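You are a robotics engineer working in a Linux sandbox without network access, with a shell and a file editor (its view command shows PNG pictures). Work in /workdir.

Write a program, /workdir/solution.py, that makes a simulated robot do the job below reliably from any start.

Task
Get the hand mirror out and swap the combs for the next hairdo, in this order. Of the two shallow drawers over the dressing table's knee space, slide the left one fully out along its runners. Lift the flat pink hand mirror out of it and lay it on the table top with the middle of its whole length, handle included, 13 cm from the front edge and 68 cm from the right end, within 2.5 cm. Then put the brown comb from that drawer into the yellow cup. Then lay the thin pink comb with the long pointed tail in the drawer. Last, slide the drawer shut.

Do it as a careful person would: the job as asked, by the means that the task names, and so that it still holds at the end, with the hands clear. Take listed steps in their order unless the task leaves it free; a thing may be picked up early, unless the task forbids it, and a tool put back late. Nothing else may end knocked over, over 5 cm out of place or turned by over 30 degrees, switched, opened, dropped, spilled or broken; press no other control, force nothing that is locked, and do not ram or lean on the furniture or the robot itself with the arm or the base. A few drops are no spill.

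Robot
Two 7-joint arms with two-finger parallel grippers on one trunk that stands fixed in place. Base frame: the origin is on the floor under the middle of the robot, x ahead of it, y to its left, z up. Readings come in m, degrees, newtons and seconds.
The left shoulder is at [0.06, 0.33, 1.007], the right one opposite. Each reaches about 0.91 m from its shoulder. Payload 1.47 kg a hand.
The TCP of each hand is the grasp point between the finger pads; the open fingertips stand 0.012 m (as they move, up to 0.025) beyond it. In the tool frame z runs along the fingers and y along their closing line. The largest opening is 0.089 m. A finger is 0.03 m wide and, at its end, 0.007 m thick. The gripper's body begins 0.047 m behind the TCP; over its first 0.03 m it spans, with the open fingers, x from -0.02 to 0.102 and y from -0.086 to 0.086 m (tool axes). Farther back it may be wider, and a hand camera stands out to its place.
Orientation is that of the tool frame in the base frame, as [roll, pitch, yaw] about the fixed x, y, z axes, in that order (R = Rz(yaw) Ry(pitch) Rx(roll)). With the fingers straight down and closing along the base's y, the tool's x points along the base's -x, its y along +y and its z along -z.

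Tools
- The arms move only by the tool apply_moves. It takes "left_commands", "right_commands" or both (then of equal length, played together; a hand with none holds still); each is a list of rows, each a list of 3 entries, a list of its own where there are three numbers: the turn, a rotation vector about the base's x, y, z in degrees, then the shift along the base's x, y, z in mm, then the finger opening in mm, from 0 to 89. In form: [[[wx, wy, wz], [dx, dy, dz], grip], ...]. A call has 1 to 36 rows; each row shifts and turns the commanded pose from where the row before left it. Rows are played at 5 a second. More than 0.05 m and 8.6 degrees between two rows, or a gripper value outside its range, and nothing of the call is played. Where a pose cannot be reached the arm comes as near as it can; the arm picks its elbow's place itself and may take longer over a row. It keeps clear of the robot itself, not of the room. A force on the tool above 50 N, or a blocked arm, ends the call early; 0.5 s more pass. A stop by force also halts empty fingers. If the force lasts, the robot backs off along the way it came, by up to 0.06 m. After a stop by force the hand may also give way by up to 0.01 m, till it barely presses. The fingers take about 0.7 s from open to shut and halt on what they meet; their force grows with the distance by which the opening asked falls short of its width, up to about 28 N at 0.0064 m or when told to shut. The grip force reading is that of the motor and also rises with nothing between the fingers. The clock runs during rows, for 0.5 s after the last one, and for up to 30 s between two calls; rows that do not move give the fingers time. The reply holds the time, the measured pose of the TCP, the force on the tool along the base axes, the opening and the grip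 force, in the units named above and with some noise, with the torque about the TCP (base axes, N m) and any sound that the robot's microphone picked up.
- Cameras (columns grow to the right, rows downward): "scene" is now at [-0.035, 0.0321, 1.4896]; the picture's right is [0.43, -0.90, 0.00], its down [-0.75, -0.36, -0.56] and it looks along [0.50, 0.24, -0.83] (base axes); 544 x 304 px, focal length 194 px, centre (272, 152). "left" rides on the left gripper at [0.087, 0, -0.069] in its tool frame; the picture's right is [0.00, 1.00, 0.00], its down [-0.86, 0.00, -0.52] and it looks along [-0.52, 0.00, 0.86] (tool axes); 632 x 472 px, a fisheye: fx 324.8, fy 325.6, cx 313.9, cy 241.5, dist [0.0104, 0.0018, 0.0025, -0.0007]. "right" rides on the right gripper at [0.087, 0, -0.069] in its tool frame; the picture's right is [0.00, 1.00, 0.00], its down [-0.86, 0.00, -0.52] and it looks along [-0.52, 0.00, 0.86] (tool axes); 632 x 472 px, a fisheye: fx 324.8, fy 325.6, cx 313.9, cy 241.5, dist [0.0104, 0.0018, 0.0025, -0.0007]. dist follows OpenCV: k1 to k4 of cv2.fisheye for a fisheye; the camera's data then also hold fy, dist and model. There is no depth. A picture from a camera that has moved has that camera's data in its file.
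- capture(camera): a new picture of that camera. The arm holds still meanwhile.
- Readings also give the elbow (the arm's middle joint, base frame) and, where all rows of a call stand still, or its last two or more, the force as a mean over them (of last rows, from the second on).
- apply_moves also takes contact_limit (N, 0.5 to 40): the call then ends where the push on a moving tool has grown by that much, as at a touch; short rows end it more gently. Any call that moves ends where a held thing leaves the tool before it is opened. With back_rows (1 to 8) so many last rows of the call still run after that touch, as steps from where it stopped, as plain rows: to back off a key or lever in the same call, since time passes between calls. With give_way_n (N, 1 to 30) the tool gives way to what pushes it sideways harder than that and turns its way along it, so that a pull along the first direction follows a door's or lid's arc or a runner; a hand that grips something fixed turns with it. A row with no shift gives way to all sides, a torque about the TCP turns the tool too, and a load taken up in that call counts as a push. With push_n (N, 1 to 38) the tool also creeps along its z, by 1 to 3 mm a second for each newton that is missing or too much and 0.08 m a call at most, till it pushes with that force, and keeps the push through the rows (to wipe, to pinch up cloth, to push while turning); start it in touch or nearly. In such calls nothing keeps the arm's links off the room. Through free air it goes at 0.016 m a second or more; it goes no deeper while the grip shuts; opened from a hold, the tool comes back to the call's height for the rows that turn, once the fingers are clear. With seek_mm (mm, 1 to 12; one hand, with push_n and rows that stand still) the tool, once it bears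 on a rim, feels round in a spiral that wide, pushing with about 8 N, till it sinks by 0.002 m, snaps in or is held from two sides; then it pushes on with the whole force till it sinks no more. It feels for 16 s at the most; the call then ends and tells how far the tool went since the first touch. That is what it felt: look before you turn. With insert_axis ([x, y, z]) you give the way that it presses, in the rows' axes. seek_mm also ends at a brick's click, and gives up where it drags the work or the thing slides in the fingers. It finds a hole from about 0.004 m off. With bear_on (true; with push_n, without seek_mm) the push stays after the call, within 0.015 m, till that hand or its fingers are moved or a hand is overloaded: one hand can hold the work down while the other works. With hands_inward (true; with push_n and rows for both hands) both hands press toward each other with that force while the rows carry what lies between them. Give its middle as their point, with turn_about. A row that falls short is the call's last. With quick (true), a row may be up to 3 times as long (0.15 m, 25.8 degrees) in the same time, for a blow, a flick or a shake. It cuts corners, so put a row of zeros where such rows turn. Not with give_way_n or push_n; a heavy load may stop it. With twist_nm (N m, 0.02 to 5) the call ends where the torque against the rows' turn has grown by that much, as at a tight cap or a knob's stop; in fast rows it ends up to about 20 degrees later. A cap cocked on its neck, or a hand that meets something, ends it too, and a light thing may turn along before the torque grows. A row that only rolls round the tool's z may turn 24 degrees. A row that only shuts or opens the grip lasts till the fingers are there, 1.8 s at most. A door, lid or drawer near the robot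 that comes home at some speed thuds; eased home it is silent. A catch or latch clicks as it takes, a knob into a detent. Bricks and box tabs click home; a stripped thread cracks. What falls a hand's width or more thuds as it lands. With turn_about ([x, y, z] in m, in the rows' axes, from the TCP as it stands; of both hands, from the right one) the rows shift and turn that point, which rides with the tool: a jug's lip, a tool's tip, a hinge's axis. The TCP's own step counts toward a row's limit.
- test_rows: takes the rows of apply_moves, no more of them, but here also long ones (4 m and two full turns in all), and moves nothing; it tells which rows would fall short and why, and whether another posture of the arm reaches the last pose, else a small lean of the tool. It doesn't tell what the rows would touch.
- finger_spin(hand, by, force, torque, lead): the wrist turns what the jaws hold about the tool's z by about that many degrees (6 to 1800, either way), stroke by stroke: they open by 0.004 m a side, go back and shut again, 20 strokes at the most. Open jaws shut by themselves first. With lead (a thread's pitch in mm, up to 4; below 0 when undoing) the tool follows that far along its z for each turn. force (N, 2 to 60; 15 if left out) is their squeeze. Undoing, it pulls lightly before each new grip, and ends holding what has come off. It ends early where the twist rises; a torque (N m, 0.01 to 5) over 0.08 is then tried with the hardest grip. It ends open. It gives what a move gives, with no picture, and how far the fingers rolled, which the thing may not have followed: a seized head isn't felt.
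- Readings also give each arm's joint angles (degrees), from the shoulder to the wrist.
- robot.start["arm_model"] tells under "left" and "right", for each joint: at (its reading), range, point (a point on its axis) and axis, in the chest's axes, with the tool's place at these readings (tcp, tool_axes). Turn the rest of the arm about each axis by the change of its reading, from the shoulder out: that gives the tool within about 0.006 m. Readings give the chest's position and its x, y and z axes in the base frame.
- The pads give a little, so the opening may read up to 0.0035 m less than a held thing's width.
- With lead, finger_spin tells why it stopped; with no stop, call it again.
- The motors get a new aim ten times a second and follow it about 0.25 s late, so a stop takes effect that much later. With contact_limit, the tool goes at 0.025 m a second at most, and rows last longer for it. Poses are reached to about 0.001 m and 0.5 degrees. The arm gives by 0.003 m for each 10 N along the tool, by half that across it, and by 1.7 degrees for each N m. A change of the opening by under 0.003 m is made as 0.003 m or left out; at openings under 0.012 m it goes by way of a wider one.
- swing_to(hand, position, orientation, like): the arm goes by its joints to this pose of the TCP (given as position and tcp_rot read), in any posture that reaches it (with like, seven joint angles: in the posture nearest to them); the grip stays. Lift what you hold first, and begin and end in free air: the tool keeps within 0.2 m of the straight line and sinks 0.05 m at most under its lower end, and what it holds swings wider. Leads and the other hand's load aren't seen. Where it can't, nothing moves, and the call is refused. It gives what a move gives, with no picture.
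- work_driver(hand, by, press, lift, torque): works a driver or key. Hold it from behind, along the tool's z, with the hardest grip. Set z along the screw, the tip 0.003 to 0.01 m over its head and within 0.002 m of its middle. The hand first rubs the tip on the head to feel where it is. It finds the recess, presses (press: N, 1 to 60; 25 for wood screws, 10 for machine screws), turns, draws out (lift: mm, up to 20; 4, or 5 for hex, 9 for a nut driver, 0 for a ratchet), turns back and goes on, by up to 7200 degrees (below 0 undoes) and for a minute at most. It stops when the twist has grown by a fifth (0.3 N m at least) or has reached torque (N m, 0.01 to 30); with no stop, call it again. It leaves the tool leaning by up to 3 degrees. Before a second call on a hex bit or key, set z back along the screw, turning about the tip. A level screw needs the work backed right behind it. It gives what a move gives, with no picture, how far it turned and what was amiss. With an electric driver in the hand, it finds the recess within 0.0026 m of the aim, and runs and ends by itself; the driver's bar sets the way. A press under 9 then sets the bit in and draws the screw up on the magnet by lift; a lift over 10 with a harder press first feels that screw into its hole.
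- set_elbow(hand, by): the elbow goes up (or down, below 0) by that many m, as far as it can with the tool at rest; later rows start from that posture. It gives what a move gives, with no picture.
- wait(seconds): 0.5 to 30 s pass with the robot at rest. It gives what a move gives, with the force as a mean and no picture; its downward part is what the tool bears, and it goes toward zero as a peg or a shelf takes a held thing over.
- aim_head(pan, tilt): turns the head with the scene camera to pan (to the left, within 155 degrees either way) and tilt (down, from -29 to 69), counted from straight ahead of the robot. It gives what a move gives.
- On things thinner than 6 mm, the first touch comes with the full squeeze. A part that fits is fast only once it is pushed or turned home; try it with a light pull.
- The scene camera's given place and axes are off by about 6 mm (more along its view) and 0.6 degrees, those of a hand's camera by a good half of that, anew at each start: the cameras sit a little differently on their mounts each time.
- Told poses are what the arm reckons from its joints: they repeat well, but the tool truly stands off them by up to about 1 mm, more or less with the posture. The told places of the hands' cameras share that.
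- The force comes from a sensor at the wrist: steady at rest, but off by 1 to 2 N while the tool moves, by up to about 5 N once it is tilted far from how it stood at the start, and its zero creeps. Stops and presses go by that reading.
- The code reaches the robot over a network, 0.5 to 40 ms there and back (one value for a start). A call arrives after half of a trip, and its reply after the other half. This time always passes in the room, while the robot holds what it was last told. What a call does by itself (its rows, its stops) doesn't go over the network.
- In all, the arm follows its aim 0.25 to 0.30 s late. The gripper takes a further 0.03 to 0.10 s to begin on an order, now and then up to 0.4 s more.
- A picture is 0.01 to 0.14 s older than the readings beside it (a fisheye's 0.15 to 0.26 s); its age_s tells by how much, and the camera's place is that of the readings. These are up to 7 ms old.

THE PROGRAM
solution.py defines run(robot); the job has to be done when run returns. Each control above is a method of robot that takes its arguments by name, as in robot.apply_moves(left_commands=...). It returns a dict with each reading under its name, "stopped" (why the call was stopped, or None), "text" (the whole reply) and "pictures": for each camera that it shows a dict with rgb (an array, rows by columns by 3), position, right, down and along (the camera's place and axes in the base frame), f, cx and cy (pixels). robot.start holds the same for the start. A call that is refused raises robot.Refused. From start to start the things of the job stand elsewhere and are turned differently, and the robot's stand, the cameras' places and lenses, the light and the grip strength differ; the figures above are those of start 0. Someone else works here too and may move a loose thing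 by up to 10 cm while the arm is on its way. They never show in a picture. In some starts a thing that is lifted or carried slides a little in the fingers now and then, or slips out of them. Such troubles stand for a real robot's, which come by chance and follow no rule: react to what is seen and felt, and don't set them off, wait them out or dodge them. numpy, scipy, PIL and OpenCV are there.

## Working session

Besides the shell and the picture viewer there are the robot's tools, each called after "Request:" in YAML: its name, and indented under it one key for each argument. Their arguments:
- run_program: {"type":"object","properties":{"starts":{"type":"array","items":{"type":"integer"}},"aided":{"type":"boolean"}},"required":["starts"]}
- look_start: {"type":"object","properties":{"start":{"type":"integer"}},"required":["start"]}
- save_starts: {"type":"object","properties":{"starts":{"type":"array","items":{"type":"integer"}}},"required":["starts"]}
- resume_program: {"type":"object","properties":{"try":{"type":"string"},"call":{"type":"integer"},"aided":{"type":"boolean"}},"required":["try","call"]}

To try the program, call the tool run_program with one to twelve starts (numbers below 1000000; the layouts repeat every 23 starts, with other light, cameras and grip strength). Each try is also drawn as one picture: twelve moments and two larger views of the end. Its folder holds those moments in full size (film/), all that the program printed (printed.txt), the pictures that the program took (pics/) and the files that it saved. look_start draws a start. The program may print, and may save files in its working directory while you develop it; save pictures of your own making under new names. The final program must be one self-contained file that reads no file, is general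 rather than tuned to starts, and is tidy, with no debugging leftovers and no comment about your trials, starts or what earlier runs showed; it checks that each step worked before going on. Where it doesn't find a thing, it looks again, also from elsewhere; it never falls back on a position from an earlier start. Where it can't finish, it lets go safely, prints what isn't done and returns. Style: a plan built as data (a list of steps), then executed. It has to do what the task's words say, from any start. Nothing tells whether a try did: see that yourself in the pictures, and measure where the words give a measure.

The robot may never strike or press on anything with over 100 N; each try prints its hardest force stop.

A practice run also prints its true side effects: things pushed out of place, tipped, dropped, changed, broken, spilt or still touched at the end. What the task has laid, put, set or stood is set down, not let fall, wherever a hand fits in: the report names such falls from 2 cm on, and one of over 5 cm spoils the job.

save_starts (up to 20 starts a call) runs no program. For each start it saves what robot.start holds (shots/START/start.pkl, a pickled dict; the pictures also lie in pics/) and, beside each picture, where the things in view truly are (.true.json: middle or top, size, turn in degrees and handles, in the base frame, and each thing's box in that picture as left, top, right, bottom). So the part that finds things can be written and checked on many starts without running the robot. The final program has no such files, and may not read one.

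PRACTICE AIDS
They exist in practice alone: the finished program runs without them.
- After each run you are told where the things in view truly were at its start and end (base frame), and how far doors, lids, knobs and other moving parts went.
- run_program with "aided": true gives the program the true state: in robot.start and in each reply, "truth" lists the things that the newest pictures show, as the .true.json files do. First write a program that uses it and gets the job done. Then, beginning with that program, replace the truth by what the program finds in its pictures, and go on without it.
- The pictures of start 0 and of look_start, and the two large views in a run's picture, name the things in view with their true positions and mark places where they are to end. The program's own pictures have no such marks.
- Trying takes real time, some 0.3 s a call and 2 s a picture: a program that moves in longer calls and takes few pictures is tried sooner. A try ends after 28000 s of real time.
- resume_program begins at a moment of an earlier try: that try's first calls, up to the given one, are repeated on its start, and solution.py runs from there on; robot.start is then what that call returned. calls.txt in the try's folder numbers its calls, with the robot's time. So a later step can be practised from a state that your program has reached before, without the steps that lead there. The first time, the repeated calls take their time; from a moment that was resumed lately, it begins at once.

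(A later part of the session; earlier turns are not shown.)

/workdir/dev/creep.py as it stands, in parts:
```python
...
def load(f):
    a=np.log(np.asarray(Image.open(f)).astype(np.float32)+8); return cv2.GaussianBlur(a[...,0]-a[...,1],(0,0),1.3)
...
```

Request:
run_program:
  starts: [1013,1014,1015,1016,1017,1018,1019,1020,1021,1022,1023]

```text
start 1013: the program ran to its end; ended at 321 s after 183 calls; force stops 0; side effects: none; picture: runs/044_start1013/film.png
truly, at the start (base frame, m): left shallow drawer middle [0.764, 0.082, 0.665], slid to 0.0 (shut 0.0, open 0.32); dressing table front strip top [0.73, -0.3, 0.76], turned -90.0 degrees; plastic cup middle [0.749, 0.18, 0.81], turned 10.0 degrees; pink tail comb middle [0.65, 0.062, 0.762], turned -112.0 degrees; tablet power button middle [0.509, 0.423, 0.951], slid to -0.0 (shut 0.0, open 0.001); grey tablet middle [0.455, 0.425, 0.856], turned -39.0 degrees; tray release button middle [0.397, 0.322, 0.74], slid to -0.0 (shut 0.0, open 0.006); grey tablet stand middle [0.452, 0.421, 0.813], turned -39.0 degrees
truly, at the end (base frame, m): left shallow drawer middle [0.764, 0.082, 0.665], slid to 0.0 (shut 0.0, open 0.32); hand mirror middle [0.728, -0.202, 0.766], turned -61.0 degrees; dressing table front strip top [0.73, -0.3, 0.76], turned -90.0 degrees; comb middle [0.765, 0.189, 0.846], turned 29.0 degrees; plastic cup middle [0.749, 0.18, 0.81], turned 10.0 degrees; pink tail comb middle [0.794, 0.079, 0.652], turned -91.0 degrees; grey tablet middle [0.455, 0.425, 0.856], turned -39.0 degrees; grey tablet stand middle [0.452, 0.421, 0.813], turned -39.0 degrees; white teddy bear middle [0.771, 0.535, 0.816]; pink silk peony middle [0.86, 0.63, 0.937], turned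 -63.0 degrees; high chair tray middle [0.399, 0.478, 0.741], slid to 0.0 (shut 0.0, open 0.07); cream heart pot middle [0.885, 0.608, 0.914], turned -90.0 degrees; tray release button middle [0.397, 0.322, 0.74], slid to -0.0 (shut 0.0, open 0.006); right little drawer middle [0.876, 0.535, 0.806], slid to 0.0 (shut 0.0, open 0.052); middle little drawer middle [0.875, 0.621, 0.806], slid to 0.0 (shut 0.0, open 0.052); purple wide-tooth comb middle [0.886, -0.309, 0.762], turned -87.0 degrees
truly, parts that move: left shallow drawer slides from 0 (shut) to 320 (open) mm: 0 at the start, 0 to 320 on the way, 0 at the end; tablet power button slides from 0 (shut) to 1 (open) mm: -0 at the start, -0 to -0 on the way, -0 at the end; tray release button slides from 0 (shut) to 6 (open) mm: -0 at the start, -0 to -0 on the way, -0 at the end; high chair tray slides from 0 (shut) to 70 (open) mm: 0 at the start, 0 to 0 on the way, 0 at the end; right little drawer slides from 0 (shut) to 52 (open) mm: 0 at the start, 0 to 0 on the way, 0 at the end; middle little drawer slides from 0 (shut) to 52 (open) mm: 0 at the start, 0 to 0 on the way, 0 at the end; right shallow drawer slides from 0 (shut) to 320 (open) mm: 0 at the start, 0 to 0 on the way, 0 at the end; spray trigger turns from 0 (shut) to 18 (open) degrees: -0 at the start, -0 to -0 on the way, -0 at the end
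The job is done.

start 1014: the program ran to its end; ended at 337 s after 183 calls; force stops 0; side effects: none; picture: runs/044_start1014/film.png
truly, at the start (base frame, m): left shallow drawer middle [0.814, 0.032, 0.665], slid to 0.0 (shut 0.0, open 0.32); dressing table front strip top [0.78, -0.35, 0.76], turned -90.0 degrees; plastic cup middle [0.828, 0.004, 0.81], turned 119.0 degrees; pink tail comb middle [0.759, 0.176, 0.762], turned 42.0 degrees; grey tablet middle [0.505, 0.375, 0.856], turned -40.0 degrees; tray release button middle [0.447, 0.272, 0.74], slid to -0.0 (shut 0.0, open 0.006)
truly, at the end (base frame, m): left shallow drawer middle [0.814, 0.032, 0.665], slid to 0.0 (shut 0.0, open 0.32); hand mirror middle [0.783, -0.247, 0.766], turned -30.0 degrees; dressing table front strip top [0.78, -0.35, 0.76], turned -90.0 degrees; comb middle [0.845, 0.013, 0.846], turned 28.0 degrees; plastic cup middle [0.828, 0.004, 0.81], turned 119.0 degrees; pink tail comb middle [0.825, 0.032, 0.652], turned 60.0 degrees; grey tablet middle [0.505, 0.375, 0.856], turned -40.0 degrees; grey tablet stand middle [0.502, 0.371, 0.813], turned -40.0 degrees; white teddy bear middle [0.821, 0.485, 0.816]; pink silk peony middle [0.91, 0.58, 0.937], turned -63.0 degrees; high chair tray middle [0.449, 0.428, 0.741], slid to 0.0 (shut 0.0, open 0.07); tray release button middle [0.447, 0.272, 0.74], slid to -0.0 (shut 0.0, open 0.006); cream heart pot middle [0.935, 0.558, 0.914], turned -90.0 degrees; right little drawer middle [0.926, 0.485, 0.806], slid to 0.0 (shut 0.0, open 0.052); purple wide-tooth comb middle [0.936, -0.359, 0.762], turned -87.0 degrees; middle little drawer middle [0.926, 0.571, 0.806], slid to 0.0 (shut 0.0, open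 0.052)
truly, parts that move: left shallow drawer slides from 0 (shut) to 320 (open) mm: 0 at the start, 0 to 320 on the way, 0 at the end; tray release button slides from 0 (shut) to 6 (open) mm: -0 at the start, -0 to -0 on the way, -0 at the end; high chair tray slides from 0 (shut) to 70 (open) mm: 0 at the start, 0 to 0 on the way, 0 at the end; right little drawer slides from 0 (shut) to 52 (open) mm: 0 at the start, 0 to 0 on the way, 0 at the end; tablet power button slides from 0 (shut) to 1 (open) mm: -0 at the start, -0 to -0 on the way, -0 at the end; middle little drawer slides from 0 (shut) to 52 (open) mm: 0 at the start, 0 to 0 on the way, 0 at the end; right shallow drawer slides from 0 (shut) to 320 (open) mm: 0 at the start, 0 to 0 on the way, 0 at the end; spray trigger turns from 0 (shut) to 18 (open) degrees: -0 at the start, -0 to -0 on the way, -0 at the end
The job is done.

start 1015: the program ran to its end; ended at 317 s after 181 calls; force stops 0; side effects: none; picture: runs/044_start1015/film.png
truly, at the start (base frame, m): left shallow drawer middle [0.764, 0.082, 0.665], slid to 0.0 (shut 0.0, open 0.32); dressing table front strip top [0.73, -0.3, 0.76], turned -90.0 degrees; plastic cup middle [0.704, 0.007, 0.81], turned 145.0 degrees; pink tail comb middle [0.693, 0.197, 0.762], turned -30.0 degrees; tablet power button middle [0.51, 0.423, 0.951], slid to -0.0 (shut 0.0, open 0.001); grey tablet middle [0.455, 0.425, 0.856], turned -40.0 degrees
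truly, at the end (base frame, m): left shallow drawer middle [0.764, 0.082, 0.665], slid to 0.0 (shut 0.0, open 0.32); hand mirror middle [0.732, -0.199, 0.766], turned -60.0 degrees; dressing table front strip top [0.73, -0.3, 0.76], turned -90.0 degrees; comb middle [0.724, 0.017, 0.849], turned -152.0 degrees; plastic cup middle [0.704, 0.007, 0.81], turned 145.0 degrees; pink tail comb middle [0.774, 0.081, 0.652], turned -60.0 degrees; grey tablet middle [0.455, 0.425, 0.856], turned -40.0 degrees; grey tablet stand middle [0.452, 0.421, 0.813], turned -40.0 degrees; white teddy bear middle [0.771, 0.535, 0.816]; pink silk peony middle [0.86, 0.63, 0.937], turned -63.0 degrees; high chair tray middle [0.399, 0.478, 0.741], slid to 0.0 (shut 0.0, open 0.07); tray release button middle [0.397, 0.322, 0.74], slid to -0.0 (shut 0.0, open 0.006); cream heart pot middle [0.885, 0.608, 0.914], turned -90.0 degrees; right little drawer middle [0.876, 0.535, 0.806], slid to 0.0 (shut 0.0, open 0.052); purple wide-tooth comb middle [0.886, -0.309, 0.762], turned -87.0 degrees; middle little drawer middle [0.876, 0.621, 0.806], slid to 0.0 (shut 0.0, open 0.052)
truly, parts that move: left shallow drawer slides from 0 (shut) to 320 (open) mm: 0 at the start, 0 to 320 on the way, 0 at the end; tablet power button slides from 0 (shut) to 1 (open) mm: -0 at the start, -0 to -0 on the way, -0 at the end; high chair tray slides from 0 (shut) to 70 (open) mm: 0 at the start, 0 to 0 on the way, 0 at the end; tray release button slides from 0 (shut) to 6 (open) mm: -0 at the start, -0 to -0 on the way, -0 at the end; right little drawer slides from 0 (shut) to 52 (open) mm: 0 at the start, 0 to 0 on the way, 0 at the end; middle little drawer slides from 0 (shut) to 52 (open) mm: 0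 at the start, 0 to 0 on the way, 0 at the end; right shallow drawer slides from 0 (shut) to 320 (open) mm: 0 at the start, 0 to 0 on the way, 0 at the end
The job is done.

start 1016: the program ran to its end; ended at 295 s after 172 calls; force stops 0; side effects: none; picture: runs/044_start1016/film.png
truly, at the start (base frame, m): left shallow drawer middle [0.764, 0.132, 0.665], slid to 0.0 (shut 0.0, open 0.32); dressing table front strip top [0.73, -0.25, 0.76], turned -90.0 degrees; plastic cup middle [0.664, 0.056, 0.81], turned -49.0 degrees; pink tail comb middle [0.673, 0.224, 0.762], turned 66.0 degrees; grey tablet middle [0.455, 0.475, 0.856], turned -39.0 degrees; tray release button middle [0.397, 0.372, 0.74], slid to -0.0 (shut 0.0, open 0.006)
truly, at the end (base frame, m): left shallow drawer middle [0.764, 0.132, 0.665], slid to 0.0 (shut 0.0, open 0.32); hand mirror middle [0.732, -0.148, 0.766], turned -59.0 degrees; dressing table front strip top [0.73, -0.25, 0.76], turned -90.0 degrees; comb middle [0.679, 0.067, 0.846], turned -145.0 degrees; plastic cup middle [0.664, 0.056, 0.81], turned -49.0 degrees; pink tail comb middle [0.775, 0.133, 0.652], turned 61.0 degrees; grey tablet middle [0.455, 0.475, 0.856], turned -39.0 degrees; grey tablet stand middle [0.452, 0.471, 0.813], turned -39.0 degrees; white teddy bear middle [0.771, 0.585, 0.816]; pink silk peony middle [0.86, 0.68, 0.937], turned -63.0 degrees; high chair tray middle [0.399, 0.528, 0.741], slid to 0.0 (shut 0.0, open 0.07); tray release button middle [0.397, 0.372, 0.74], slid to -0.0 (shut 0.0, open 0.006); cream heart pot middle [0.885, 0.658, 0.914], turned -90.0 degrees; right little drawer middle [0.876, 0.585, 0.806], slid to 0.0 (shut 0.0, open 0.052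); purple wide-tooth comb middle [0.886, -0.259, 0.762], turned -87.0 degrees; middle little drawer middle [0.875, 0.671, 0.806], slid to 0.0 (shut 0.0, open 0.052)
truly, parts that move: left shallow drawer slides from 0 (shut) to 320 (open) mm: 0 at the start, 0 to 320 on the way, 0 at the end; tray release button slides from 0 (shut) to 6 (open) mm: -0 at the start, -0 to -0 on the way, -0 at the end; high chair tray slides from 0 (shut) to 70 (open) mm: 0 at the start, 0 to 0 on the way, 0 at the end; right little drawer slides from 0 (shut) to 52 (open) mm: 0 at the start, 0 to 0 on the way, 0 at the end; tablet power button slides from 0 (shut) to 1 (open) mm: -0 at the start, -0 to -0 on the way, -0 at the end; middle little drawer slides from 0 (shut) to 52 (open) mm: 0 at the start, 0 to 0 on the way, 0 at the end; right shallow drawer slides from 0 (shut) to 320 (open) mm: 0 at the start, 0 to 0 on the way, 0 at the end
The job is done.

start 1017: the program ran to its end; ended at 314 s after 183 calls; force stops 0; side effects: none; picture: runs/044_start1017/film.png
truly, at the start (base frame, m): left shallow drawer middle [0.764, 0.132, 0.665], slid to 0.0 (shut 0.0, open 0.32); dressing table front strip top [0.73, -0.25, 0.76], turned -90.0 degrees; plastic cup middle [0.636, 0.088, 0.81], turned 11.0 degrees; pink tail comb middle [0.706, 0.155, 0.762], turned -87.0 degrees; tablet power button middle [0.51, 0.473, 0.951], slid to -0.0 (shut 0.0, open 0.001); grey tablet middle [0.455, 0.475, 0.856], turned -40.0 degrees; tray release button middle [0.397, 0.372, 0.74], slid to -0.0 (shut 0.0, open 0.006)
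truly, at the end (base frame, m): left shallow drawer middle [0.764, 0.132, 0.665], slid to 0.0 (shut 0.0, open 0.32); hand mirror middle [0.732, -0.149, 0.766], turned -59.0 degrees; dressing table front strip top [0.73, -0.25, 0.76], turned -90.0 degrees; comb middle [0.65, 0.099, 0.846], turned 37.0 degrees; plastic cup middle [0.635, 0.088, 0.81], turned 11.0 degrees; pink tail comb middle [0.794, 0.13, 0.652], turned -91.0 degrees; grey tablet middle [0.455, 0.475, 0.856], turned -40.0 degrees; grey tablet stand middle [0.452, 0.471, 0.813], turned -40.0 degrees; white teddy bear middle [0.771, 0.585, 0.816]; pink silk peony middle [0.86, 0.68, 0.937], turned -63.0 degrees; high chair tray middle [0.399, 0.528, 0.741], slid to 0.0 (shut 0.0, open 0.07); tray release button middle [0.397, 0.372, 0.74], slid to -0.0 (shut 0.0, open 0.006); cream heart pot middle [0.885, 0.658, 0.914], turned -90.0 degrees; right little drawer middle [0.876, 0.585, 0.806], slid to 0.0 (shut 0.0, open 0.052); purple wide-tooth comb middle [0.886, -0.259, 0.762], turned -87.0 degrees; middle little drawer middle [0.876, 0.671, 0.806], slid to 0.0 (shut 0.0, open 0.052)
truly, parts that move: left shallow drawer slides from 0 (shut) to 320 (open) mm: 0 at the start, 0 to 320 on the way, 0 at the end; tablet power button slides from 0 (shut) to 1 (open) mm: -0 at the start, -0 to -0 on the way, -0 at the end; tray release button slides from 0 (shut) to 6 (open) mm: -0 at the start, -0 to -0 on the way, -0 at the end; high chair tray slides from 0 (shut) to 70 (open) mm: 0 at the start, 0 to 0 on the way, 0 at the end; right little drawer slides from 0 (shut) to 52 (open) mm: 0 at the start, 0 to 0 on the way, 0 at the end; middle little drawer slides from 0 (shut) to 52 (open) mm: 0 at the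 start, 0 to 0 on the way, 0 at the end; right shallow drawer slides from 0 (shut) to 320 (open) mm: 0 at the start, 0 to 0 on the way, 0 at the end; pink claw clip jaw turns from 0 (shut) to 58 (open) degrees: -0 at the start, -0 to -0 on the way, -0 at the end
The job is done.

start 1018: the program ran to its end; ended at 314 s after 183 calls; force stops 0; side effects: none; picture: runs/044_start1018/film.png
truly, at the start (base frame, m): left shallow drawer middle [0.764, 0.082, 0.665], slid to 0.0 (shut 0.0, open 0.32); dressing table front strip top [0.73, -0.3, 0.76], turned -90.0 degrees; plastic cup middle [0.696, -0.031, 0.81], turned 174.0 degrees; pink tail comb middle [0.717, 0.222, 0.762], turned -117.0 degrees; tablet power button middle [0.51, 0.423, 0.951], slid to -0.0 (shut 0.0, open 0.001); grey tablet middle [0.455, 0.425, 0.856], turned -40.0 degrees; tray release button middle [0.397, 0.322, 0.74], slid to -0.0 (shut 0.0, open 0.006)
truly, at the end (base frame, m): left shallow drawer middle [0.764, 0.082, 0.665], slid to -0.0 (shut 0.0, open 0.32); hand mirror middle [0.73, -0.201, 0.766], turned -60.0 degrees; dressing table front strip top [0.73, -0.3, 0.76], turned -90.0 degrees; comb middle [0.713, -0.022, 0.846], turned -151.0 degrees; plastic cup middle [0.696, -0.031, 0.81], turned 174.0 degrees; pink tail comb middle [0.793, 0.064, 0.652], turned -90.0 degrees; grey tablet middle [0.455, 0.425, 0.856], turned -40.0 degrees; grey tablet stand middle [0.452, 0.421, 0.813], turned -40.0 degrees; white teddy bear middle [0.771, 0.535, 0.816]; pink silk peony middle [0.86, 0.63, 0.937], turned -63.0 degrees; high chair tray middle [0.399, 0.478, 0.741], slid to 0.0 (shut 0.0, open 0.07); cream heart pot middle [0.885, 0.608,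 0.914], turned -90.0 degrees; tray release button middle [0.397, 0.322, 0.74], slid to -0.0 (shut 0.0, open 0.006); right little drawer middle [0.876, 0.535, 0.806], slid to 0.0 (shut 0.0, open 0.052); purple wide-tooth comb middle [0.886, -0.309, 0.762], turned -87.0 degrees; middle little drawer middle [0.876, 0.621, 0.806], slid to 0.0 (shut 0.0, open 0.052)
truly, parts that move: left shallow drawer slides from 0 (shut) to 320 (open) mm: 0 at the start, 0 to 320 on the way, -0 at the end; tablet power button slides from 0 (shut) to 1 (open) mm: -0 at the start, -0 to -0 on the way, -0 at the end; tray release button slides from 0 (shut) to 6 (open) mm: -0 at the start, -0 to -0 on the way, -0 at the end; high chair tray slides from 0 (shut) to 70 (open) mm: 0 at the start, 0 to 0 on the way, 0 at the end; right little drawer slides from 0 (shut) to 52 (open) mm: 0 at the start, 0 to 0 on the way, 0 at the end; middle little drawer slides from 0 (shut) to 52 (open) mm: 0 at the start, 0 to 0 on the way, 0 at the end; right shallow drawer slides from 0 (shut) to 320 (open) mm: 0 at the start, 0 to 0 on the way, 0 at the end; clip box lid turns from 0 (shut) to 105 (open) degrees: -0 at the start, -0 to -0 on the way, -0 at the end
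The job is done.

start 1019: the program ran to its end; ended at 342 s after 202 calls; force stops 0; side effects: none; picture: runs/044_start1019/film.png
truly, at the start (base frame, m): left shallow drawer middle [0.764, 0.132, 0.665], slid to 0.0 (shut 0.0, open 0.32); dressing table front strip top [0.73, -0.25, 0.76], turned -90.0 degrees; plastic cup middle [0.646, 0.12, 0.81], turned -140.0 degrees; pink tail comb middle [0.714, 0.205, 0.762], turned -90.0 degrees; tablet power button middle [0.51, 0.473, 0.951], slid to -0.0 (shut 0.0, open 0.001); grey tablet middle [0.455, 0.475, 0.856], turned -40.0 degrees; tray release button middle [0.397, 0.372, 0.74], slid to -0.0 (shut 0.0, open 0.006); grey tablet stand middle [0.452, 0.471, 0.813], turned -40.0 degrees
truly, at the end (base frame, m): left shallow drawer middle [0.764, 0.132, 0.665], slid to 0.0 (shut 0.0, open 0.32); hand mirror middle [0.731, -0.149, 0.766], turned -60.0 degrees; dressing table front strip top [0.73, -0.25, 0.76], turned -90.0 degrees; comb middle [0.661, 0.13, 0.846], turned 36.0 degrees; plastic cup middle [0.646, 0.118, 0.81], turned -140.0 degrees; pink tail comb middle [0.791, 0.126, 0.652], turned -90.0 degrees; grey tablet middle [0.455, 0.475, 0.856], turned -40.0 degrees; grey tablet stand middle [0.452, 0.471, 0.813], turned -40.0 degrees; white teddy bear middle [0.771, 0.585, 0.816]; pink silk peony middle [0.86, 0.68, 0.937], turned -63.0 degrees; high chair tray middle [0.399, 0.528, 0.741], slid to 0.0 (shut 0.0, open 0.07); tray release button middle [0.397, 0.372, 0.74], slid to -0.0 (shut 0.0, open 0.006); cream heart pot middle [0.885, 0.658, 0.914], turned -90.0 degrees; right little drawer middle [0.876, 0.585, 0.806], slid to 0.0 (shut 0.0, open 0.052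); purple wide-tooth comb middle [0.886, -0.259, 0.762], turned -87.0 degrees; middle little drawer middle [0.876, 0.671, 0.806], slid to 0.0 (shut 0.0, open 0.052)
truly, parts that move: left shallow drawer slides from 0 (shut) to 320 (open) mm: 0 at the start, 0 to 320 on the way, 0 at the end; tablet power button slides from 0 (shut) to 1 (open) mm: -0 at the start, -0 to -0 on the way, -0 at the end; tray release button slides from 0 (shut) to 6 (open) mm: -0 at the start, -0 to -0 on the way, -0 at the end; high chair tray slides from 0 (shut) to 70 (open) mm: 0 at the start, 0 to 0 on the way, 0 at the end; right little drawer slides from 0 (shut) to 52 (open) mm: 0 at the start, 0 to 0 on the way, 0 at the end; middle little drawer slides from 0 (shut) to 52 (open) mm: 0 at the start, 0 to 0 on the way, 0 at the end; right shallow drawer slides from 0 (shut) to 320 (open) mm: 0 at the start, 0 to 0 on the way, 0 at the end; clip box lid turns from 0 (shut) to 105 (open) degrees: -0 at the start, -0 to -0 on the way, -0 at the end
Trying to lay the tail comb in the drawer: stopped in row 5 (left hand): the held thing left the tool; the commanded pose is now the measured one.
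The job is done.

start 1020: the program ran to its end; ended at 328 s after 198 calls; force stops 0; side effects: none; picture: runs/044_start1020/film.png
truly, at the start (base frame, m): left shallow drawer middle [0.764, 0.132, 0.665], slid to 0.0 (shut 0.0, open 0.32); dressing table front strip top [0.73, -0.25, 0.76], turned -90.0 degrees; plastic cup middle [0.768, 0.043, 0.81], turned -20.0 degrees; pink tail comb middle [0.679, 0.291, 0.762], turned 169.0 degrees; tablet power button middle [0.509, 0.473, 0.951], slid to -0.0 (shut 0.0, open 0.001); grey tablet middle [0.455, 0.475, 0.856], turned -39.0 degrees; tray release button middle [0.397, 0.372, 0.74], slid to -0.0 (shut 0.0, open 0.006); grey tablet stand middle [0.452, 0.471, 0.813], turned -39.0 degrees; high chair tray middle [0.399, 0.528, 0.741], slid to 0.0 (shut 0.0, open 0.07)
truly, at the end (base frame, m): left shallow drawer middle [0.764, 0.132, 0.665], slid to 0.0 (shut 0.0, open 0.32); hand mirror middle [0.729, -0.151, 0.766], turned -60.0 degrees; dressing table front strip top [0.73, -0.25, 0.76], turned -90.0 degrees; comb middle [0.785, 0.051, 0.846], turned -155.0 degrees; plastic cup middle [0.768, 0.043, 0.81], turned -20.0 degrees; pink tail comb middle [0.794, 0.137, 0.652], turned 90.0 degrees; grey tablet middle [0.455, 0.475, 0.856], turned -39.0 degrees; grey tablet stand middle [0.452, 0.471, 0.813], turned -39.0 degrees; white teddy bear middle [0.771, 0.585, 0.816]; pink silk peony middle [0.86, 0.68, 0.937], turned -63.0 degrees; high chair tray middle [0.399, 0.528, 0.741], slid to 0.0 (shut 0.0, open 0.07); cream heart pot middle [0.885, 0.658, 0.914], turned -90.0 degrees; tray release button middle [0.397, 0.372, 0.74], slid to -0.0 (shut 0.0, open 0.006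); right little drawer middle [0.876, 0.585, 0.806], slid to 0.0 (shut 0.0, open 0.052); purple wide-tooth comb middle [0.886, -0.259, 0.762], turned -87.0 degrees; middle little drawer middle [0.875, 0.671, 0.806], slid to 0.0 (shut 0.0, open 0.052)
truly, parts that move: left shallow drawer slides from 0 (shut) to 320 (open) mm: 0 at the start, 0 to 320 on the way, 0 at the end; tablet power button slides from 0 (shut) to 1 (open) mm: -0 at the start, -0 to -0 on the way, -0 at the end; tray release button slides from 0 (shut) to 6 (open) mm: -0 at the start, -0 to -0 on the way, -0 at the end; high chair tray slides from 0 (shut) to 70 (open) mm: 0 at the start, 0 to 0 on the way, 0 at the end; right little drawer slides from 0 (shut) to 52 (open) mm: 0 at the start, 0 to 0 on the way, 0 at the end; middle little drawer slides from 0 (shut) to 52 (open) mm: 0 at the start, 0 to 0 on the way, 0 at the end; right shallow drawer slides from 0 (shut) to 320 (open) mm: 0 at the start, 0 to 0 on the way, 0 at the end; pink claw clip jaw turns from 0 (shut) to 58 (open) degrees: -0 at the start, -0 to -0 on the way, -0 at the end
Trying to lay the tail comb in the drawer: the tail comb is not between the fingers.
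The job is done.

start 1021: the program ran to its end; ended at 323 s after 189 calls; force stops 0; side effects: none; picture: runs/044_start1021/film.png
truly, at the start (base frame, m): left shallow drawer middle [0.814, 0.132, 0.665], slid to 0.0 (shut 0.0, open 0.32); dressing table front strip top [0.78, -0.25, 0.76], turned -90.0 degrees; plastic cup middle [0.687, 0.201, 0.81], turned -158.0 degrees; pink tail comb middle [0.834, 0.297, 0.762], turned -72.0 degrees; grey tablet middle [0.505, 0.475, 0.856], turned -40.0 degrees; tray release button middle [0.447, 0.372, 0.74], slid to -0.0 (shut 0.0, open 0.006)
truly, at the end (base frame, m): left shallow drawer middle [0.814, 0.132, 0.665], slid to 0.0 (shut 0.0, open 0.32); hand mirror middle [0.781, -0.146, 0.766], turned 30.0 degrees; dressing table front strip top [0.78, -0.25, 0.76], turned -90.0 degrees; comb middle [0.702, 0.212, 0.846], turned 35.0 degrees; plastic cup middle [0.687, 0.201, 0.81], turned -158.0 degrees; pink tail comb middle [0.825, 0.13, 0.652], turned -60.0 degrees; grey tablet middle [0.505, 0.475, 0.856], turned -40.0 degrees; grey tablet stand middle [0.502, 0.471, 0.813], turned -40.0 degrees; white teddy bear middle [0.821, 0.585, 0.816]; pink silk peony middle [0.91, 0.68, 0.937], turned -63.0 degrees; high chair tray middle [0.449, 0.528, 0.741], slid to 0.0 (shut 0.0, open 0.07); cream heart pot middle [0.935, 0.658, 0.914], turned -90.0 degrees; tray release button middle [0.447, 0.372, 0.74], slid to -0.0 (shut 0.0, open 0.006); right little drawer middle [0.926, 0.585, 0.806], slid to 0.0 (shut 0.0, open 0.052); purple wide-tooth comb middle [0.936, -0.259, 0.762], turned -87.0 degrees; middle little drawer middle [0.926, 0.671, 0.806], slid to 0.0 (shut 0.0, open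 0.052)
truly, parts that move: left shallow drawer slides from 0 (shut) to 320 (open) mm: 0 at the start, 0 to 320 on the way, 0 at the end; tray release button slides from 0 (shut) to 6 (open) mm: -0 at the start, -0 to -0 on the way, -0 at the end; high chair tray slides from 0 (shut) to 70 (open) mm: 0 at the start, 0 to 0 on the way, 0 at the end; right little drawer slides from 0 (shut) to 52 (open) mm: 0 at the start, 0 to 0 on the way, 0 at the end; middle little drawer slides from 0 (shut) to 52 (open) mm: 0 at the start, 0 to 0 on the way, 0 at the end; tablet power button slides from 0 (shut) to 1 (open) mm: -0 at the start, -0 to -0 on the way, -0 at the end; right shallow drawer slides from 0 (shut) to 320 (open) mm: 0 at the start, 0 to 0 on the way, 0 at the end; clip box lid turns from 0 (shut) to 105 (open) degrees: -0 at the start, -0 to -0 on the way, -0 at the end
The job is done.

start 1022: the program ran to its end; ended at 358 s after 203 calls; force stops 0; side effects: none; picture: runs/044_start1022/film.png
truly, at the start (base frame, m): left shallow drawer middle [0.814, 0.082, 0.665], slid to 0.0 (shut 0.0, open 0.32); dressing table front strip top [0.78, -0.3, 0.76], turned -90.0 degrees; plastic cup middle [0.75, 0.007, 0.81], turned -3.0 degrees; pink tail comb middle [0.724, 0.235, 0.762], turned 45.0 degrees; tablet power button middle [0.56, 0.423, 0.951], slid to -0.0 (shut 0.0, open 0.001); grey tablet middle [0.505, 0.425, 0.856], turned -40.0 degrees; tray release button middle [0.447, 0.322, 0.74], slid to -0.0 (shut 0.0, open 0.006); grey tablet stand middle [0.502, 0.421, 0.813], turned -40.0 degrees
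truly, at the end (base frame, m): left shallow drawer middle [0.814, 0.082, 0.665], slid to 0.0 (shut 0.0, open 0.32); hand mirror middle [0.78, -0.197, 0.766], turned -30.0 degrees; dressing table front strip top [0.78, -0.3, 0.76], turned -90.0 degrees; comb middle [0.766, 0.016, 0.846], turned 30.0 degrees; plastic cup middle [0.75, 0.007, 0.81], turned -3.0 degrees; pink tail comb middle [0.825, 0.081, 0.652], turned 60.0 degrees; grey tablet middle [0.505, 0.425, 0.856], turned -40.0 degrees; grey tablet stand middle [0.502, 0.421, 0.813], turned -40.0 degrees; white teddy bear middle [0.821, 0.535, 0.816]; pink silk peony middle [0.91, 0.63, 0.937], turned -63.0 degrees; high chair tray middle [0.449, 0.478, 0.741], slid to 0.0 (shut 0.0, open 0.07); tray release button middle [0.447, 0.322, 0.74], slid to -0.0 (shut 0.0, open 0.006); cream heart pot middle [0.935, 0.608, 0.914], turned -90.0 degrees; right little drawer middle [0.926, 0.535, 0.806], slid to 0.0 (shut 0.0, open 0.052); purple wide-tooth comb middle [0.936, -0.309, 0.762], turned -87.0 degrees; middle little drawer middle [0.926, 0.621, 0.806], slid to 0.0 (shut 0.0, open 0.052)
truly, parts that move: left shallow drawer slides from 0 (shut) to 320 (open) mm: 0 at the start, 0 to 320 on the way, 0 at the end; tablet power button slides from 0 (shut) to 1 (open) mm: -0 at the start, -0 to -0 on the way, -0 at the end; tray release button slides from 0 (shut) to 6 (open) mm: -0 at the start, -0 to -0 on the way, -0 at the end; high chair tray slides from 0 (shut) to 70 (open) mm: 0 at the start, 0 to 0 on the way, 0 at the end; right little drawer slides from 0 (shut) to 52 (open) mm: 0 at the start, 0 to 0 on the way, 0 at the end; middle little drawer slides from 0 (shut) to 52 (open) mm: 0 at the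 start, 0 to 0 on the way, 0 at the end; right shallow drawer slides from 0 (shut) to 320 (open) mm: 0 at the start, 0 to 0 on the way, 0 at the end; clip box lid turns from 0 (shut) to 105 (open) degrees: -0 at the start, -0 to -0 on the way, -0 at the end
Trying to lay the tail comb in the drawer: the tail comb is not between the fingers.
The job is done.

start 1023: the program ran to its end; ended at 304 s after 174 calls; force stops 0; side effects: none; picture: runs/044_start1023/film.png
truly, at the start (base frame, m): left shallow drawer middle [0.814, 0.082, 0.665], slid to 0.0 (shut 0.0, open 0.32); dressing table front strip top [0.78, -0.3, 0.76], turned -90.0 degrees; plastic cup middle [0.832, 0.124, 0.81], turned -33.0 degrees; pink tail comb middle [0.763, 0.222, 0.762], turned -178.0 degrees; grey tablet middle [0.505, 0.425, 0.856], turned -40.0 degrees; grey tablet stand middle [0.502, 0.421, 0.813], turned -40.0 degrees; tray release button middle [0.447, 0.322, 0.74], slid to -0.0 (shut 0.0, open 0.006); high chair tray middle [0.449, 0.478, 0.741], slid to 0.0 (shut 0.0, open 0.07)
truly, at the end (base frame, m): left shallow drawer middle [0.814, 0.082, 0.665], slid to 0.0 (shut 0.0, open 0.32); hand mirror middle [0.781, -0.199, 0.766], turned -30.0 degrees; dressing table front strip top [0.78, -0.3, 0.76], turned -90.0 degrees; comb middle [0.85, 0.118, 0.846], turned -19.0 degrees; plastic cup middle [0.832, 0.124, 0.81], turned -32.0 degrees; pink tail comb middle [0.844, 0.083, 0.652], turned 90.0 degrees; grey tablet middle [0.505, 0.425, 0.856], turned -40.0 degrees; grey tablet stand middle [0.502, 0.421, 0.813], turned -40.0 degrees; white teddy bear middle [0.821, 0.535, 0.816]; pink silk peony middle [0.91, 0.63, 0.937], turned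 -63.0 degrees; high chair tray middle [0.449, 0.478, 0.741], slid to 0.0 (shut 0.0, open 0.07); cream heart pot middle [0.935, 0.608, 0.914], turned -90.0 degrees; tray release button middle [0.447, 0.322, 0.74], slid to -0.0 (shut 0.0, open 0.006); right little drawer middle [0.926, 0.535, 0.806], slid to 0.0 (shut 0.0, open 0.052); purple wide-tooth comb middle [0.936, -0.309, 0.762], turned -87.0 degrees; middle little drawer middle [0.926, 0.621, 0.806], slid to 0.0 (shut 0.0, open 0.052)
truly, parts that move: left shallow drawer slides from 0 (shut) to 320 (open) mm: 0 at the start, 0 to 320 on the way, 0 at the end; tray release button slides from 0 (shut) to 6 (open) mm: -0 at the start, -0 to -0 on the way, -0 at the end; high chair tray slides from 0 (shut) to 70 (open) mm: 0 at the start, 0 to 0 on the way, 0 at the end; right little drawer slides from 0 (shut) to 52 (open) mm: 0 at the start, 0 to 0 on the way, 0 at the end; tablet power button slides from 0 (shut) to 1 (open) mm: -0 at the start, -0 to -0 on the way, -0 at the end; middle little drawer slides from 0 (shut) to 52 (open) mm: 0 at the start, 0 to 0 on the way, 0 at the end; right shallow drawer slides from 0 (shut) to 320 (open) mm: 0 at the start, 0 to 0 on the way, 0 at the end; spray trigger turns from 0 (shut) to 18 (open) degrees: -0 at the start, -0 to -0 on the way, -0 at the end
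The job is done.
```

```bash
cd /workdir; cmp solution.py dev/final_043.py; for s in 044_start1020 044_start1022; do ls runs/$s/pics/*.png | xargs -n1 basename | tr '\n' ' '; echo; done
cat > /tmp/m.py <<'E'
import glob,json,cv2,numpy as np
rows=[]
for d in ('043_start1006','044_start1020','044_start1022'):
    fs=sorted(glob.glob(f'/workdir/runs/{d}/pics/*_left.png'))
    z=[json.load(open(f[:-3]+'json')) for f in fs]
    pos=[np.array(j.get('position')) for j in z]
    low=[i for i,p in enumerate(pos) if p[2]<1.0 and p[0]>0.5 and i>len(fs)-9]
    print(d,[(f[-12:-9],p.round(2).tolist()) for f,p in list(zip(fs,pos))[-8:]])
    pick=fs[-6:-1]; pick=[pick[0],pick[1],pick[3],pick[4]]
    ims=[]
    for f in pick:
        im=cv2.resize(cv2.imread(f),(420,314)); cv2.putText(im,d[-4:]+' '+f[-12:-4],(90,300),0,0.6,(0,0,255),2); ims.append(im)
    rows.append(np.hstack(ims))
cv2.imwrite('/tmp/miss.png',np.vstack(rows))
E
python3 /tmp/m.py
```

```text
000_left.png 000_right.png 000_scene.png 005_left.png 046_right.png 051_left.png 053_right.png 063_left.png 065_right.png 077_right.png 089_right.png 091_left.png 095_left.png 101_right.png 106_left.png 108_right.png 119_right.png 121_left.png 126_right.png 134_left.png 136_right.png 138_left.png 140_left.png 146_right.png 148_left.png 151_right.png 153_left.png 168_left.png 170_left.png 175_right.png 177_left.png 188_left.png 201_right.png 205_right.png 207_right.png 
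000_left.png 000_right.png 000_scene.png 005_left.png 045_right.png 050_left.png 052_right.png 062_left.png 064_right.png 076_right.png 088_right.png 090_left.png 094_left.png 100_right.png 107_left.png 109_right.png 119_left.png 121_right.png 131_right.png 133_left.png 138_right.png 146_left.png 148_right.png 150_left.png 152_left.png 158_right.png 160_left.png 175_left.png 177_left.png 182_right.png 184_left.png 194_left.png 208_right.png 212_right.png 214_right.png 
043_start1006 [('141', [0.62, 0.52, 1.15]), ('143', [0.62, 0.52, 1.15]), ('145', [0.62, 0.52, 1.15]), ('153', [0.67, 0.2, 0.94]), ('164', [0.62, 0.52, 1.15]), ('166', [0.62, 0.52, 1.15]), ('174', [0.68, 0.14, 0.94]), ('184', [0.46, 0.1, 0.79])]
044_start1020 [('138', [0.62, 0.52, 1.15]), ('140', [0.62, 0.52, 1.15]), ('148', [0.78, 0.28, 0.94]), ('153', [0.79, 0.28, 0.94]), ('168', [0.62, 0.52, 1.15]), ('170', [0.62, 0.52, 1.15]), ('177', [0.82, 0.22, 0.94]), ('188', [0.48, 0.04, 0.79])]
044_start1022 [('146', [0.67, 0.47, 1.15]), ('150', [0.67, 0.47, 1.15]), ('152', [0.67, 0.47, 1.15]), ('160', [0.76, 0.26, 0.94]), ('175', [0.67, 0.48, 1.15]), ('177', [0.67, 0.48, 1.15]), ('184', [0.83, 0.24, 0.94]), ('194', [0.55, 0.17, 0.79])]
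```

View /tmp/miss.png

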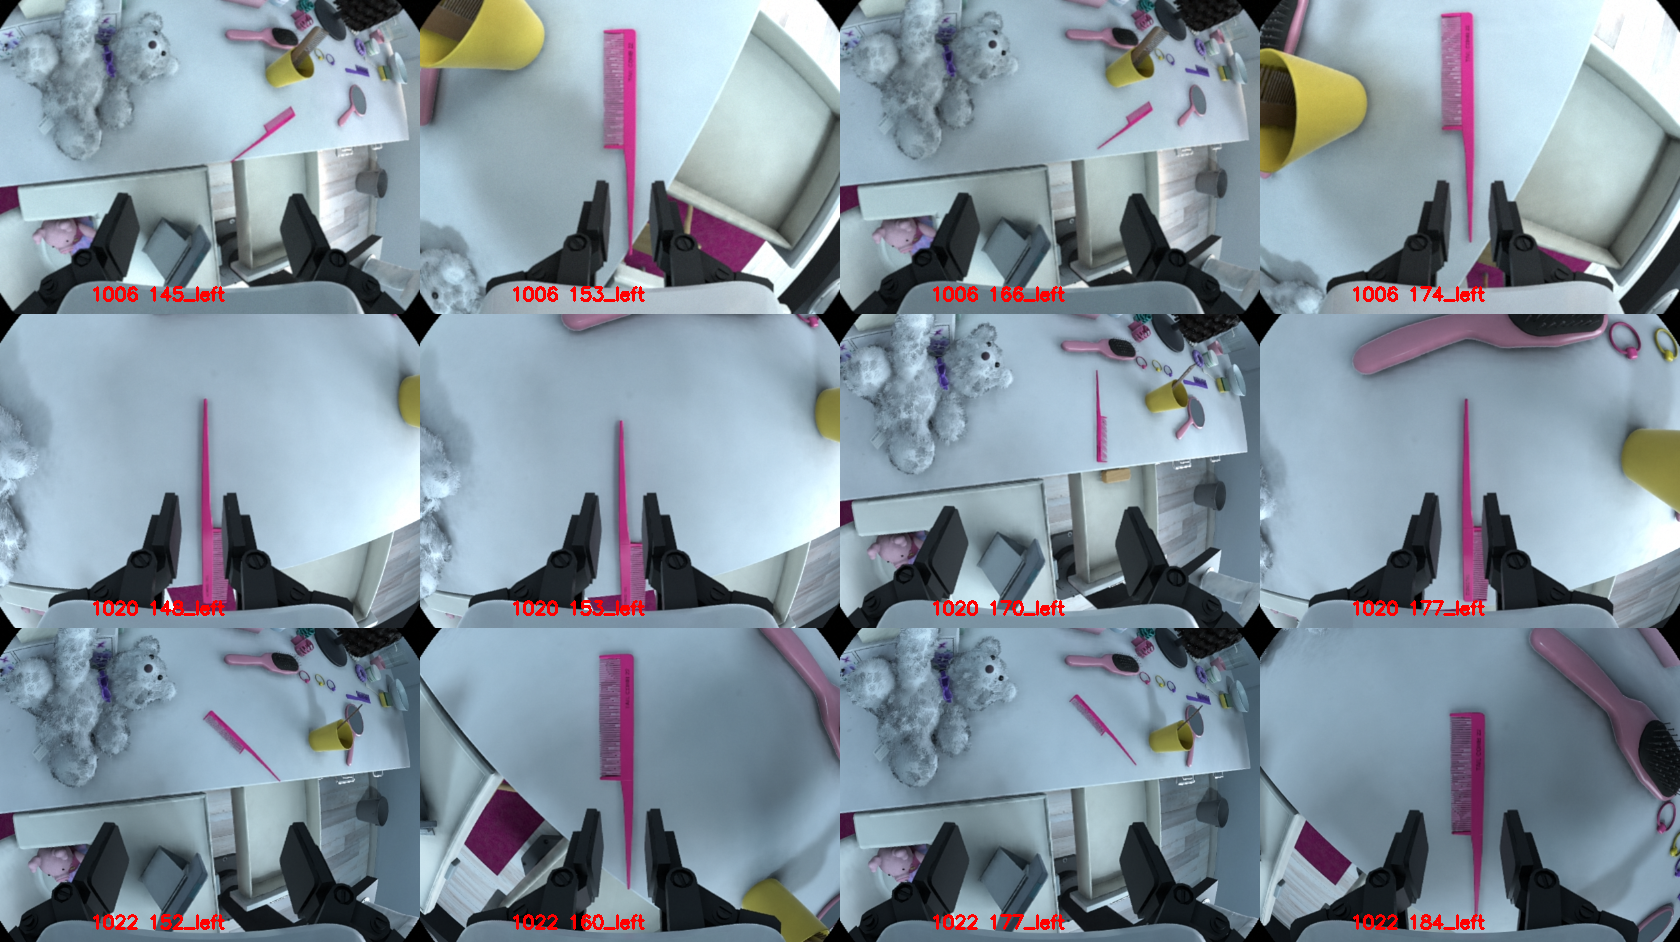

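```bash
cd /workdir; python3 - <<'E'
import cv2,numpy as np
d='/workdir/runs/044_start1020/pics/'
ims=[cv2.imread(d+f+'.png') for f in ('046_right','170_left','188_left','201_right')]
cv2.imwrite('/tmp/blk.png',np.vstack([np.hstack(ims[:2]),np.hstack(ims[2:])]))
E
```

```text
(no output)
```

View /tmp/blk.png

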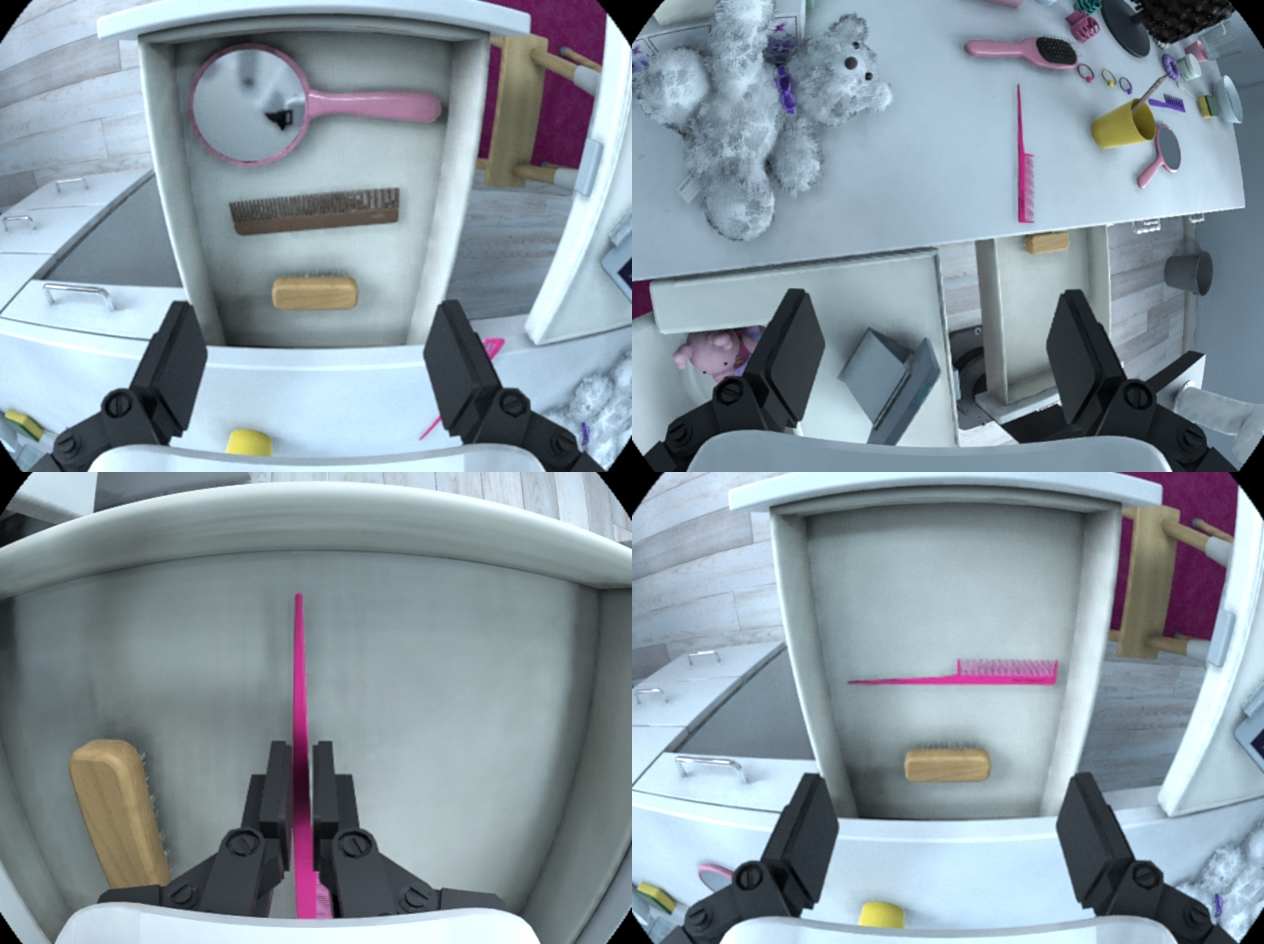

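```bash
cd /workdir; cat > /tmp/mont.py <<'E'
import glob,json,cv2,numpy as np
ims=[]
ds=sorted(glob.glob('/workdir/runs/04[34]_*'),key=lambda d:int(d.split('start')[1])%23)+['/workdir/runs/035_start77']
for d in ds:
    fs=sorted(glob.glob(d+'/pics/*_right.png')); f=fs[1]; s=int(d.split('start')[1])
    im=cv2.resize(cv2.imread(f)[10:380,110:520],(246,222)); cv2.putText(im,f'{s} L{s%23}',(5,215),0,0.6,(0,0,255),2); ims.append(im)
cv2.imwrite('/tmp/mont.png',np.vstack([np.hstack(ims[i:i+6]) for i in range(0,24,6)]))
E
python3 /tmp/mont.py
```

```text
(no output)
```

View /tmp/mont.png

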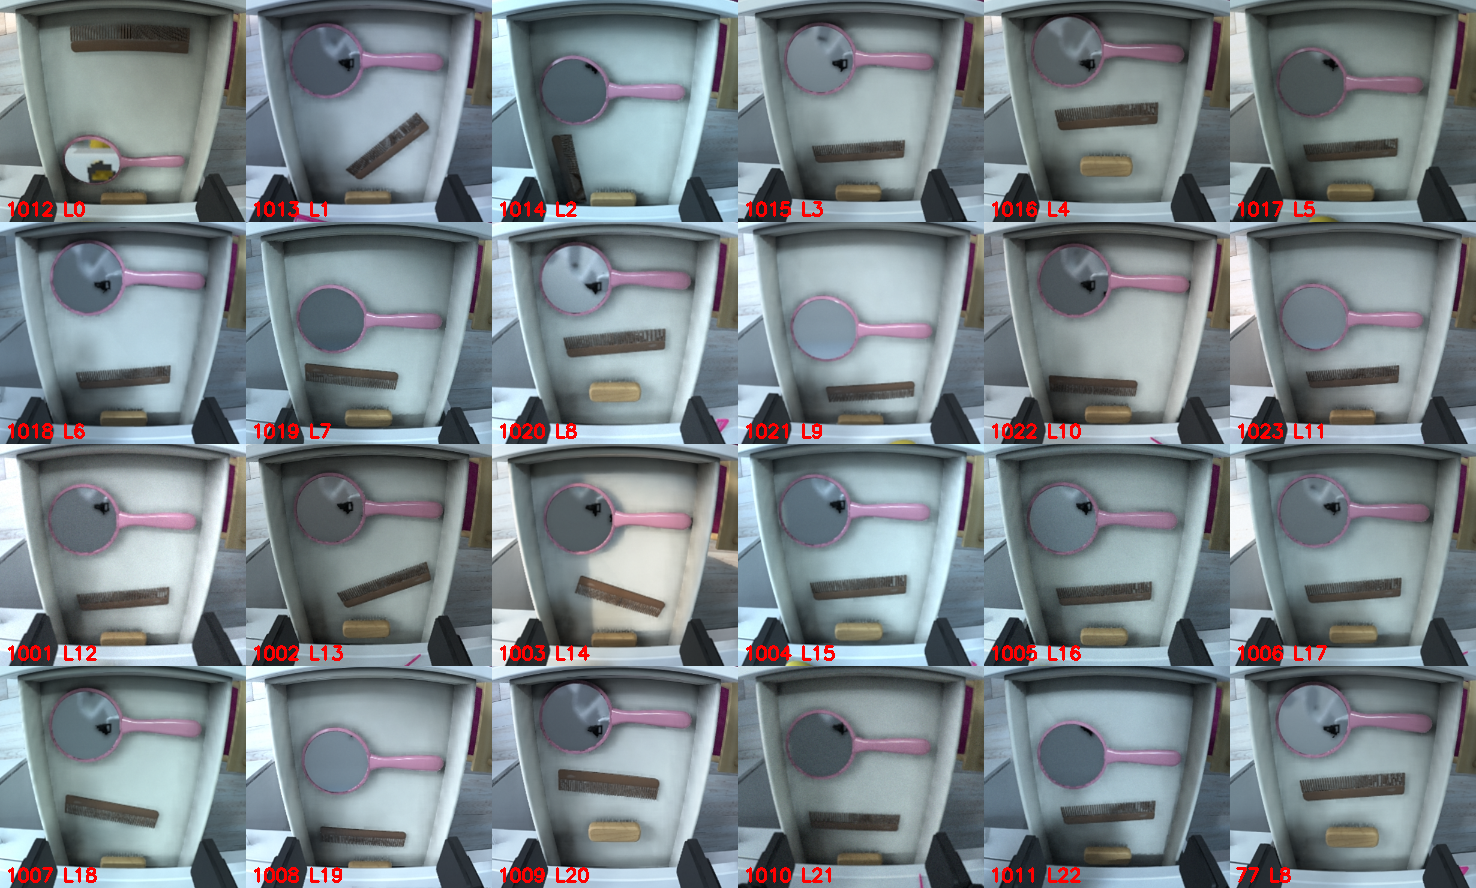

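```bash
cd /workdir && cmp solution.py dev/final_043.py && echo same && cat > /tmp/slip.py <<'E'
import glob,cv2,numpy as np
a=sorted(glob.glob('/workdir/runs/043_start1008/pics/*_right.png')); b=sorted(glob.glob('/workdir/runs/044_start1019/pics/*_left.png')); c=sorted(glob.glob('/workdir/runs/044_start1019/pics/*_right.png'))
rows=[]
for fs in ([a[1],a[3],a[-1]],[b[-6],b[-3],c[-3]]):
    ims=[]
    for f in fs:
        im=cv2.resize(cv2.imread(f),(474,354)); cv2.putText(im,f.split('start')[1][:4]+' '+f.split('/')[-1][:-4],(110,340),0,0.6,(0,0,255),2); ims.append(im)
    rows.append(np.hstack(ims))
cv2.imwrite('/tmp/slip.png',np.vstack(rows))
E
python3 /tmp/slip.py; grep -c "The job is done" runs/04[34]_*/printed.txt | grep -c ":1"; grep "Trying" runs/04[34]_*/printed.txt | cut -c1-170
```

```text
same
23
runs/043_start1006/printed.txt:Trying to lay the tail comb in the drawer: the fingers did not come down on both sides of the tail comb.
runs/043_start1008/printed.txt:Trying to lay the hand mirror on the table top: stopped in row 8 (right hand): the held thing left the tool; the commanded pose is now the 
runs/044_start1019/printed.txt:Trying to lay the tail comb in the drawer: stopped in row 5 (left hand): the held thing left the tool; the commanded pose is now the measur
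runs/044_start1020/printed.txt:Trying to lay the tail comb in the drawer: the tail comb is not between the fingers.
runs/044_start1022/printed.txt:Trying to lay the tail comb in the drawer: the tail comb is not between the fingers.
```

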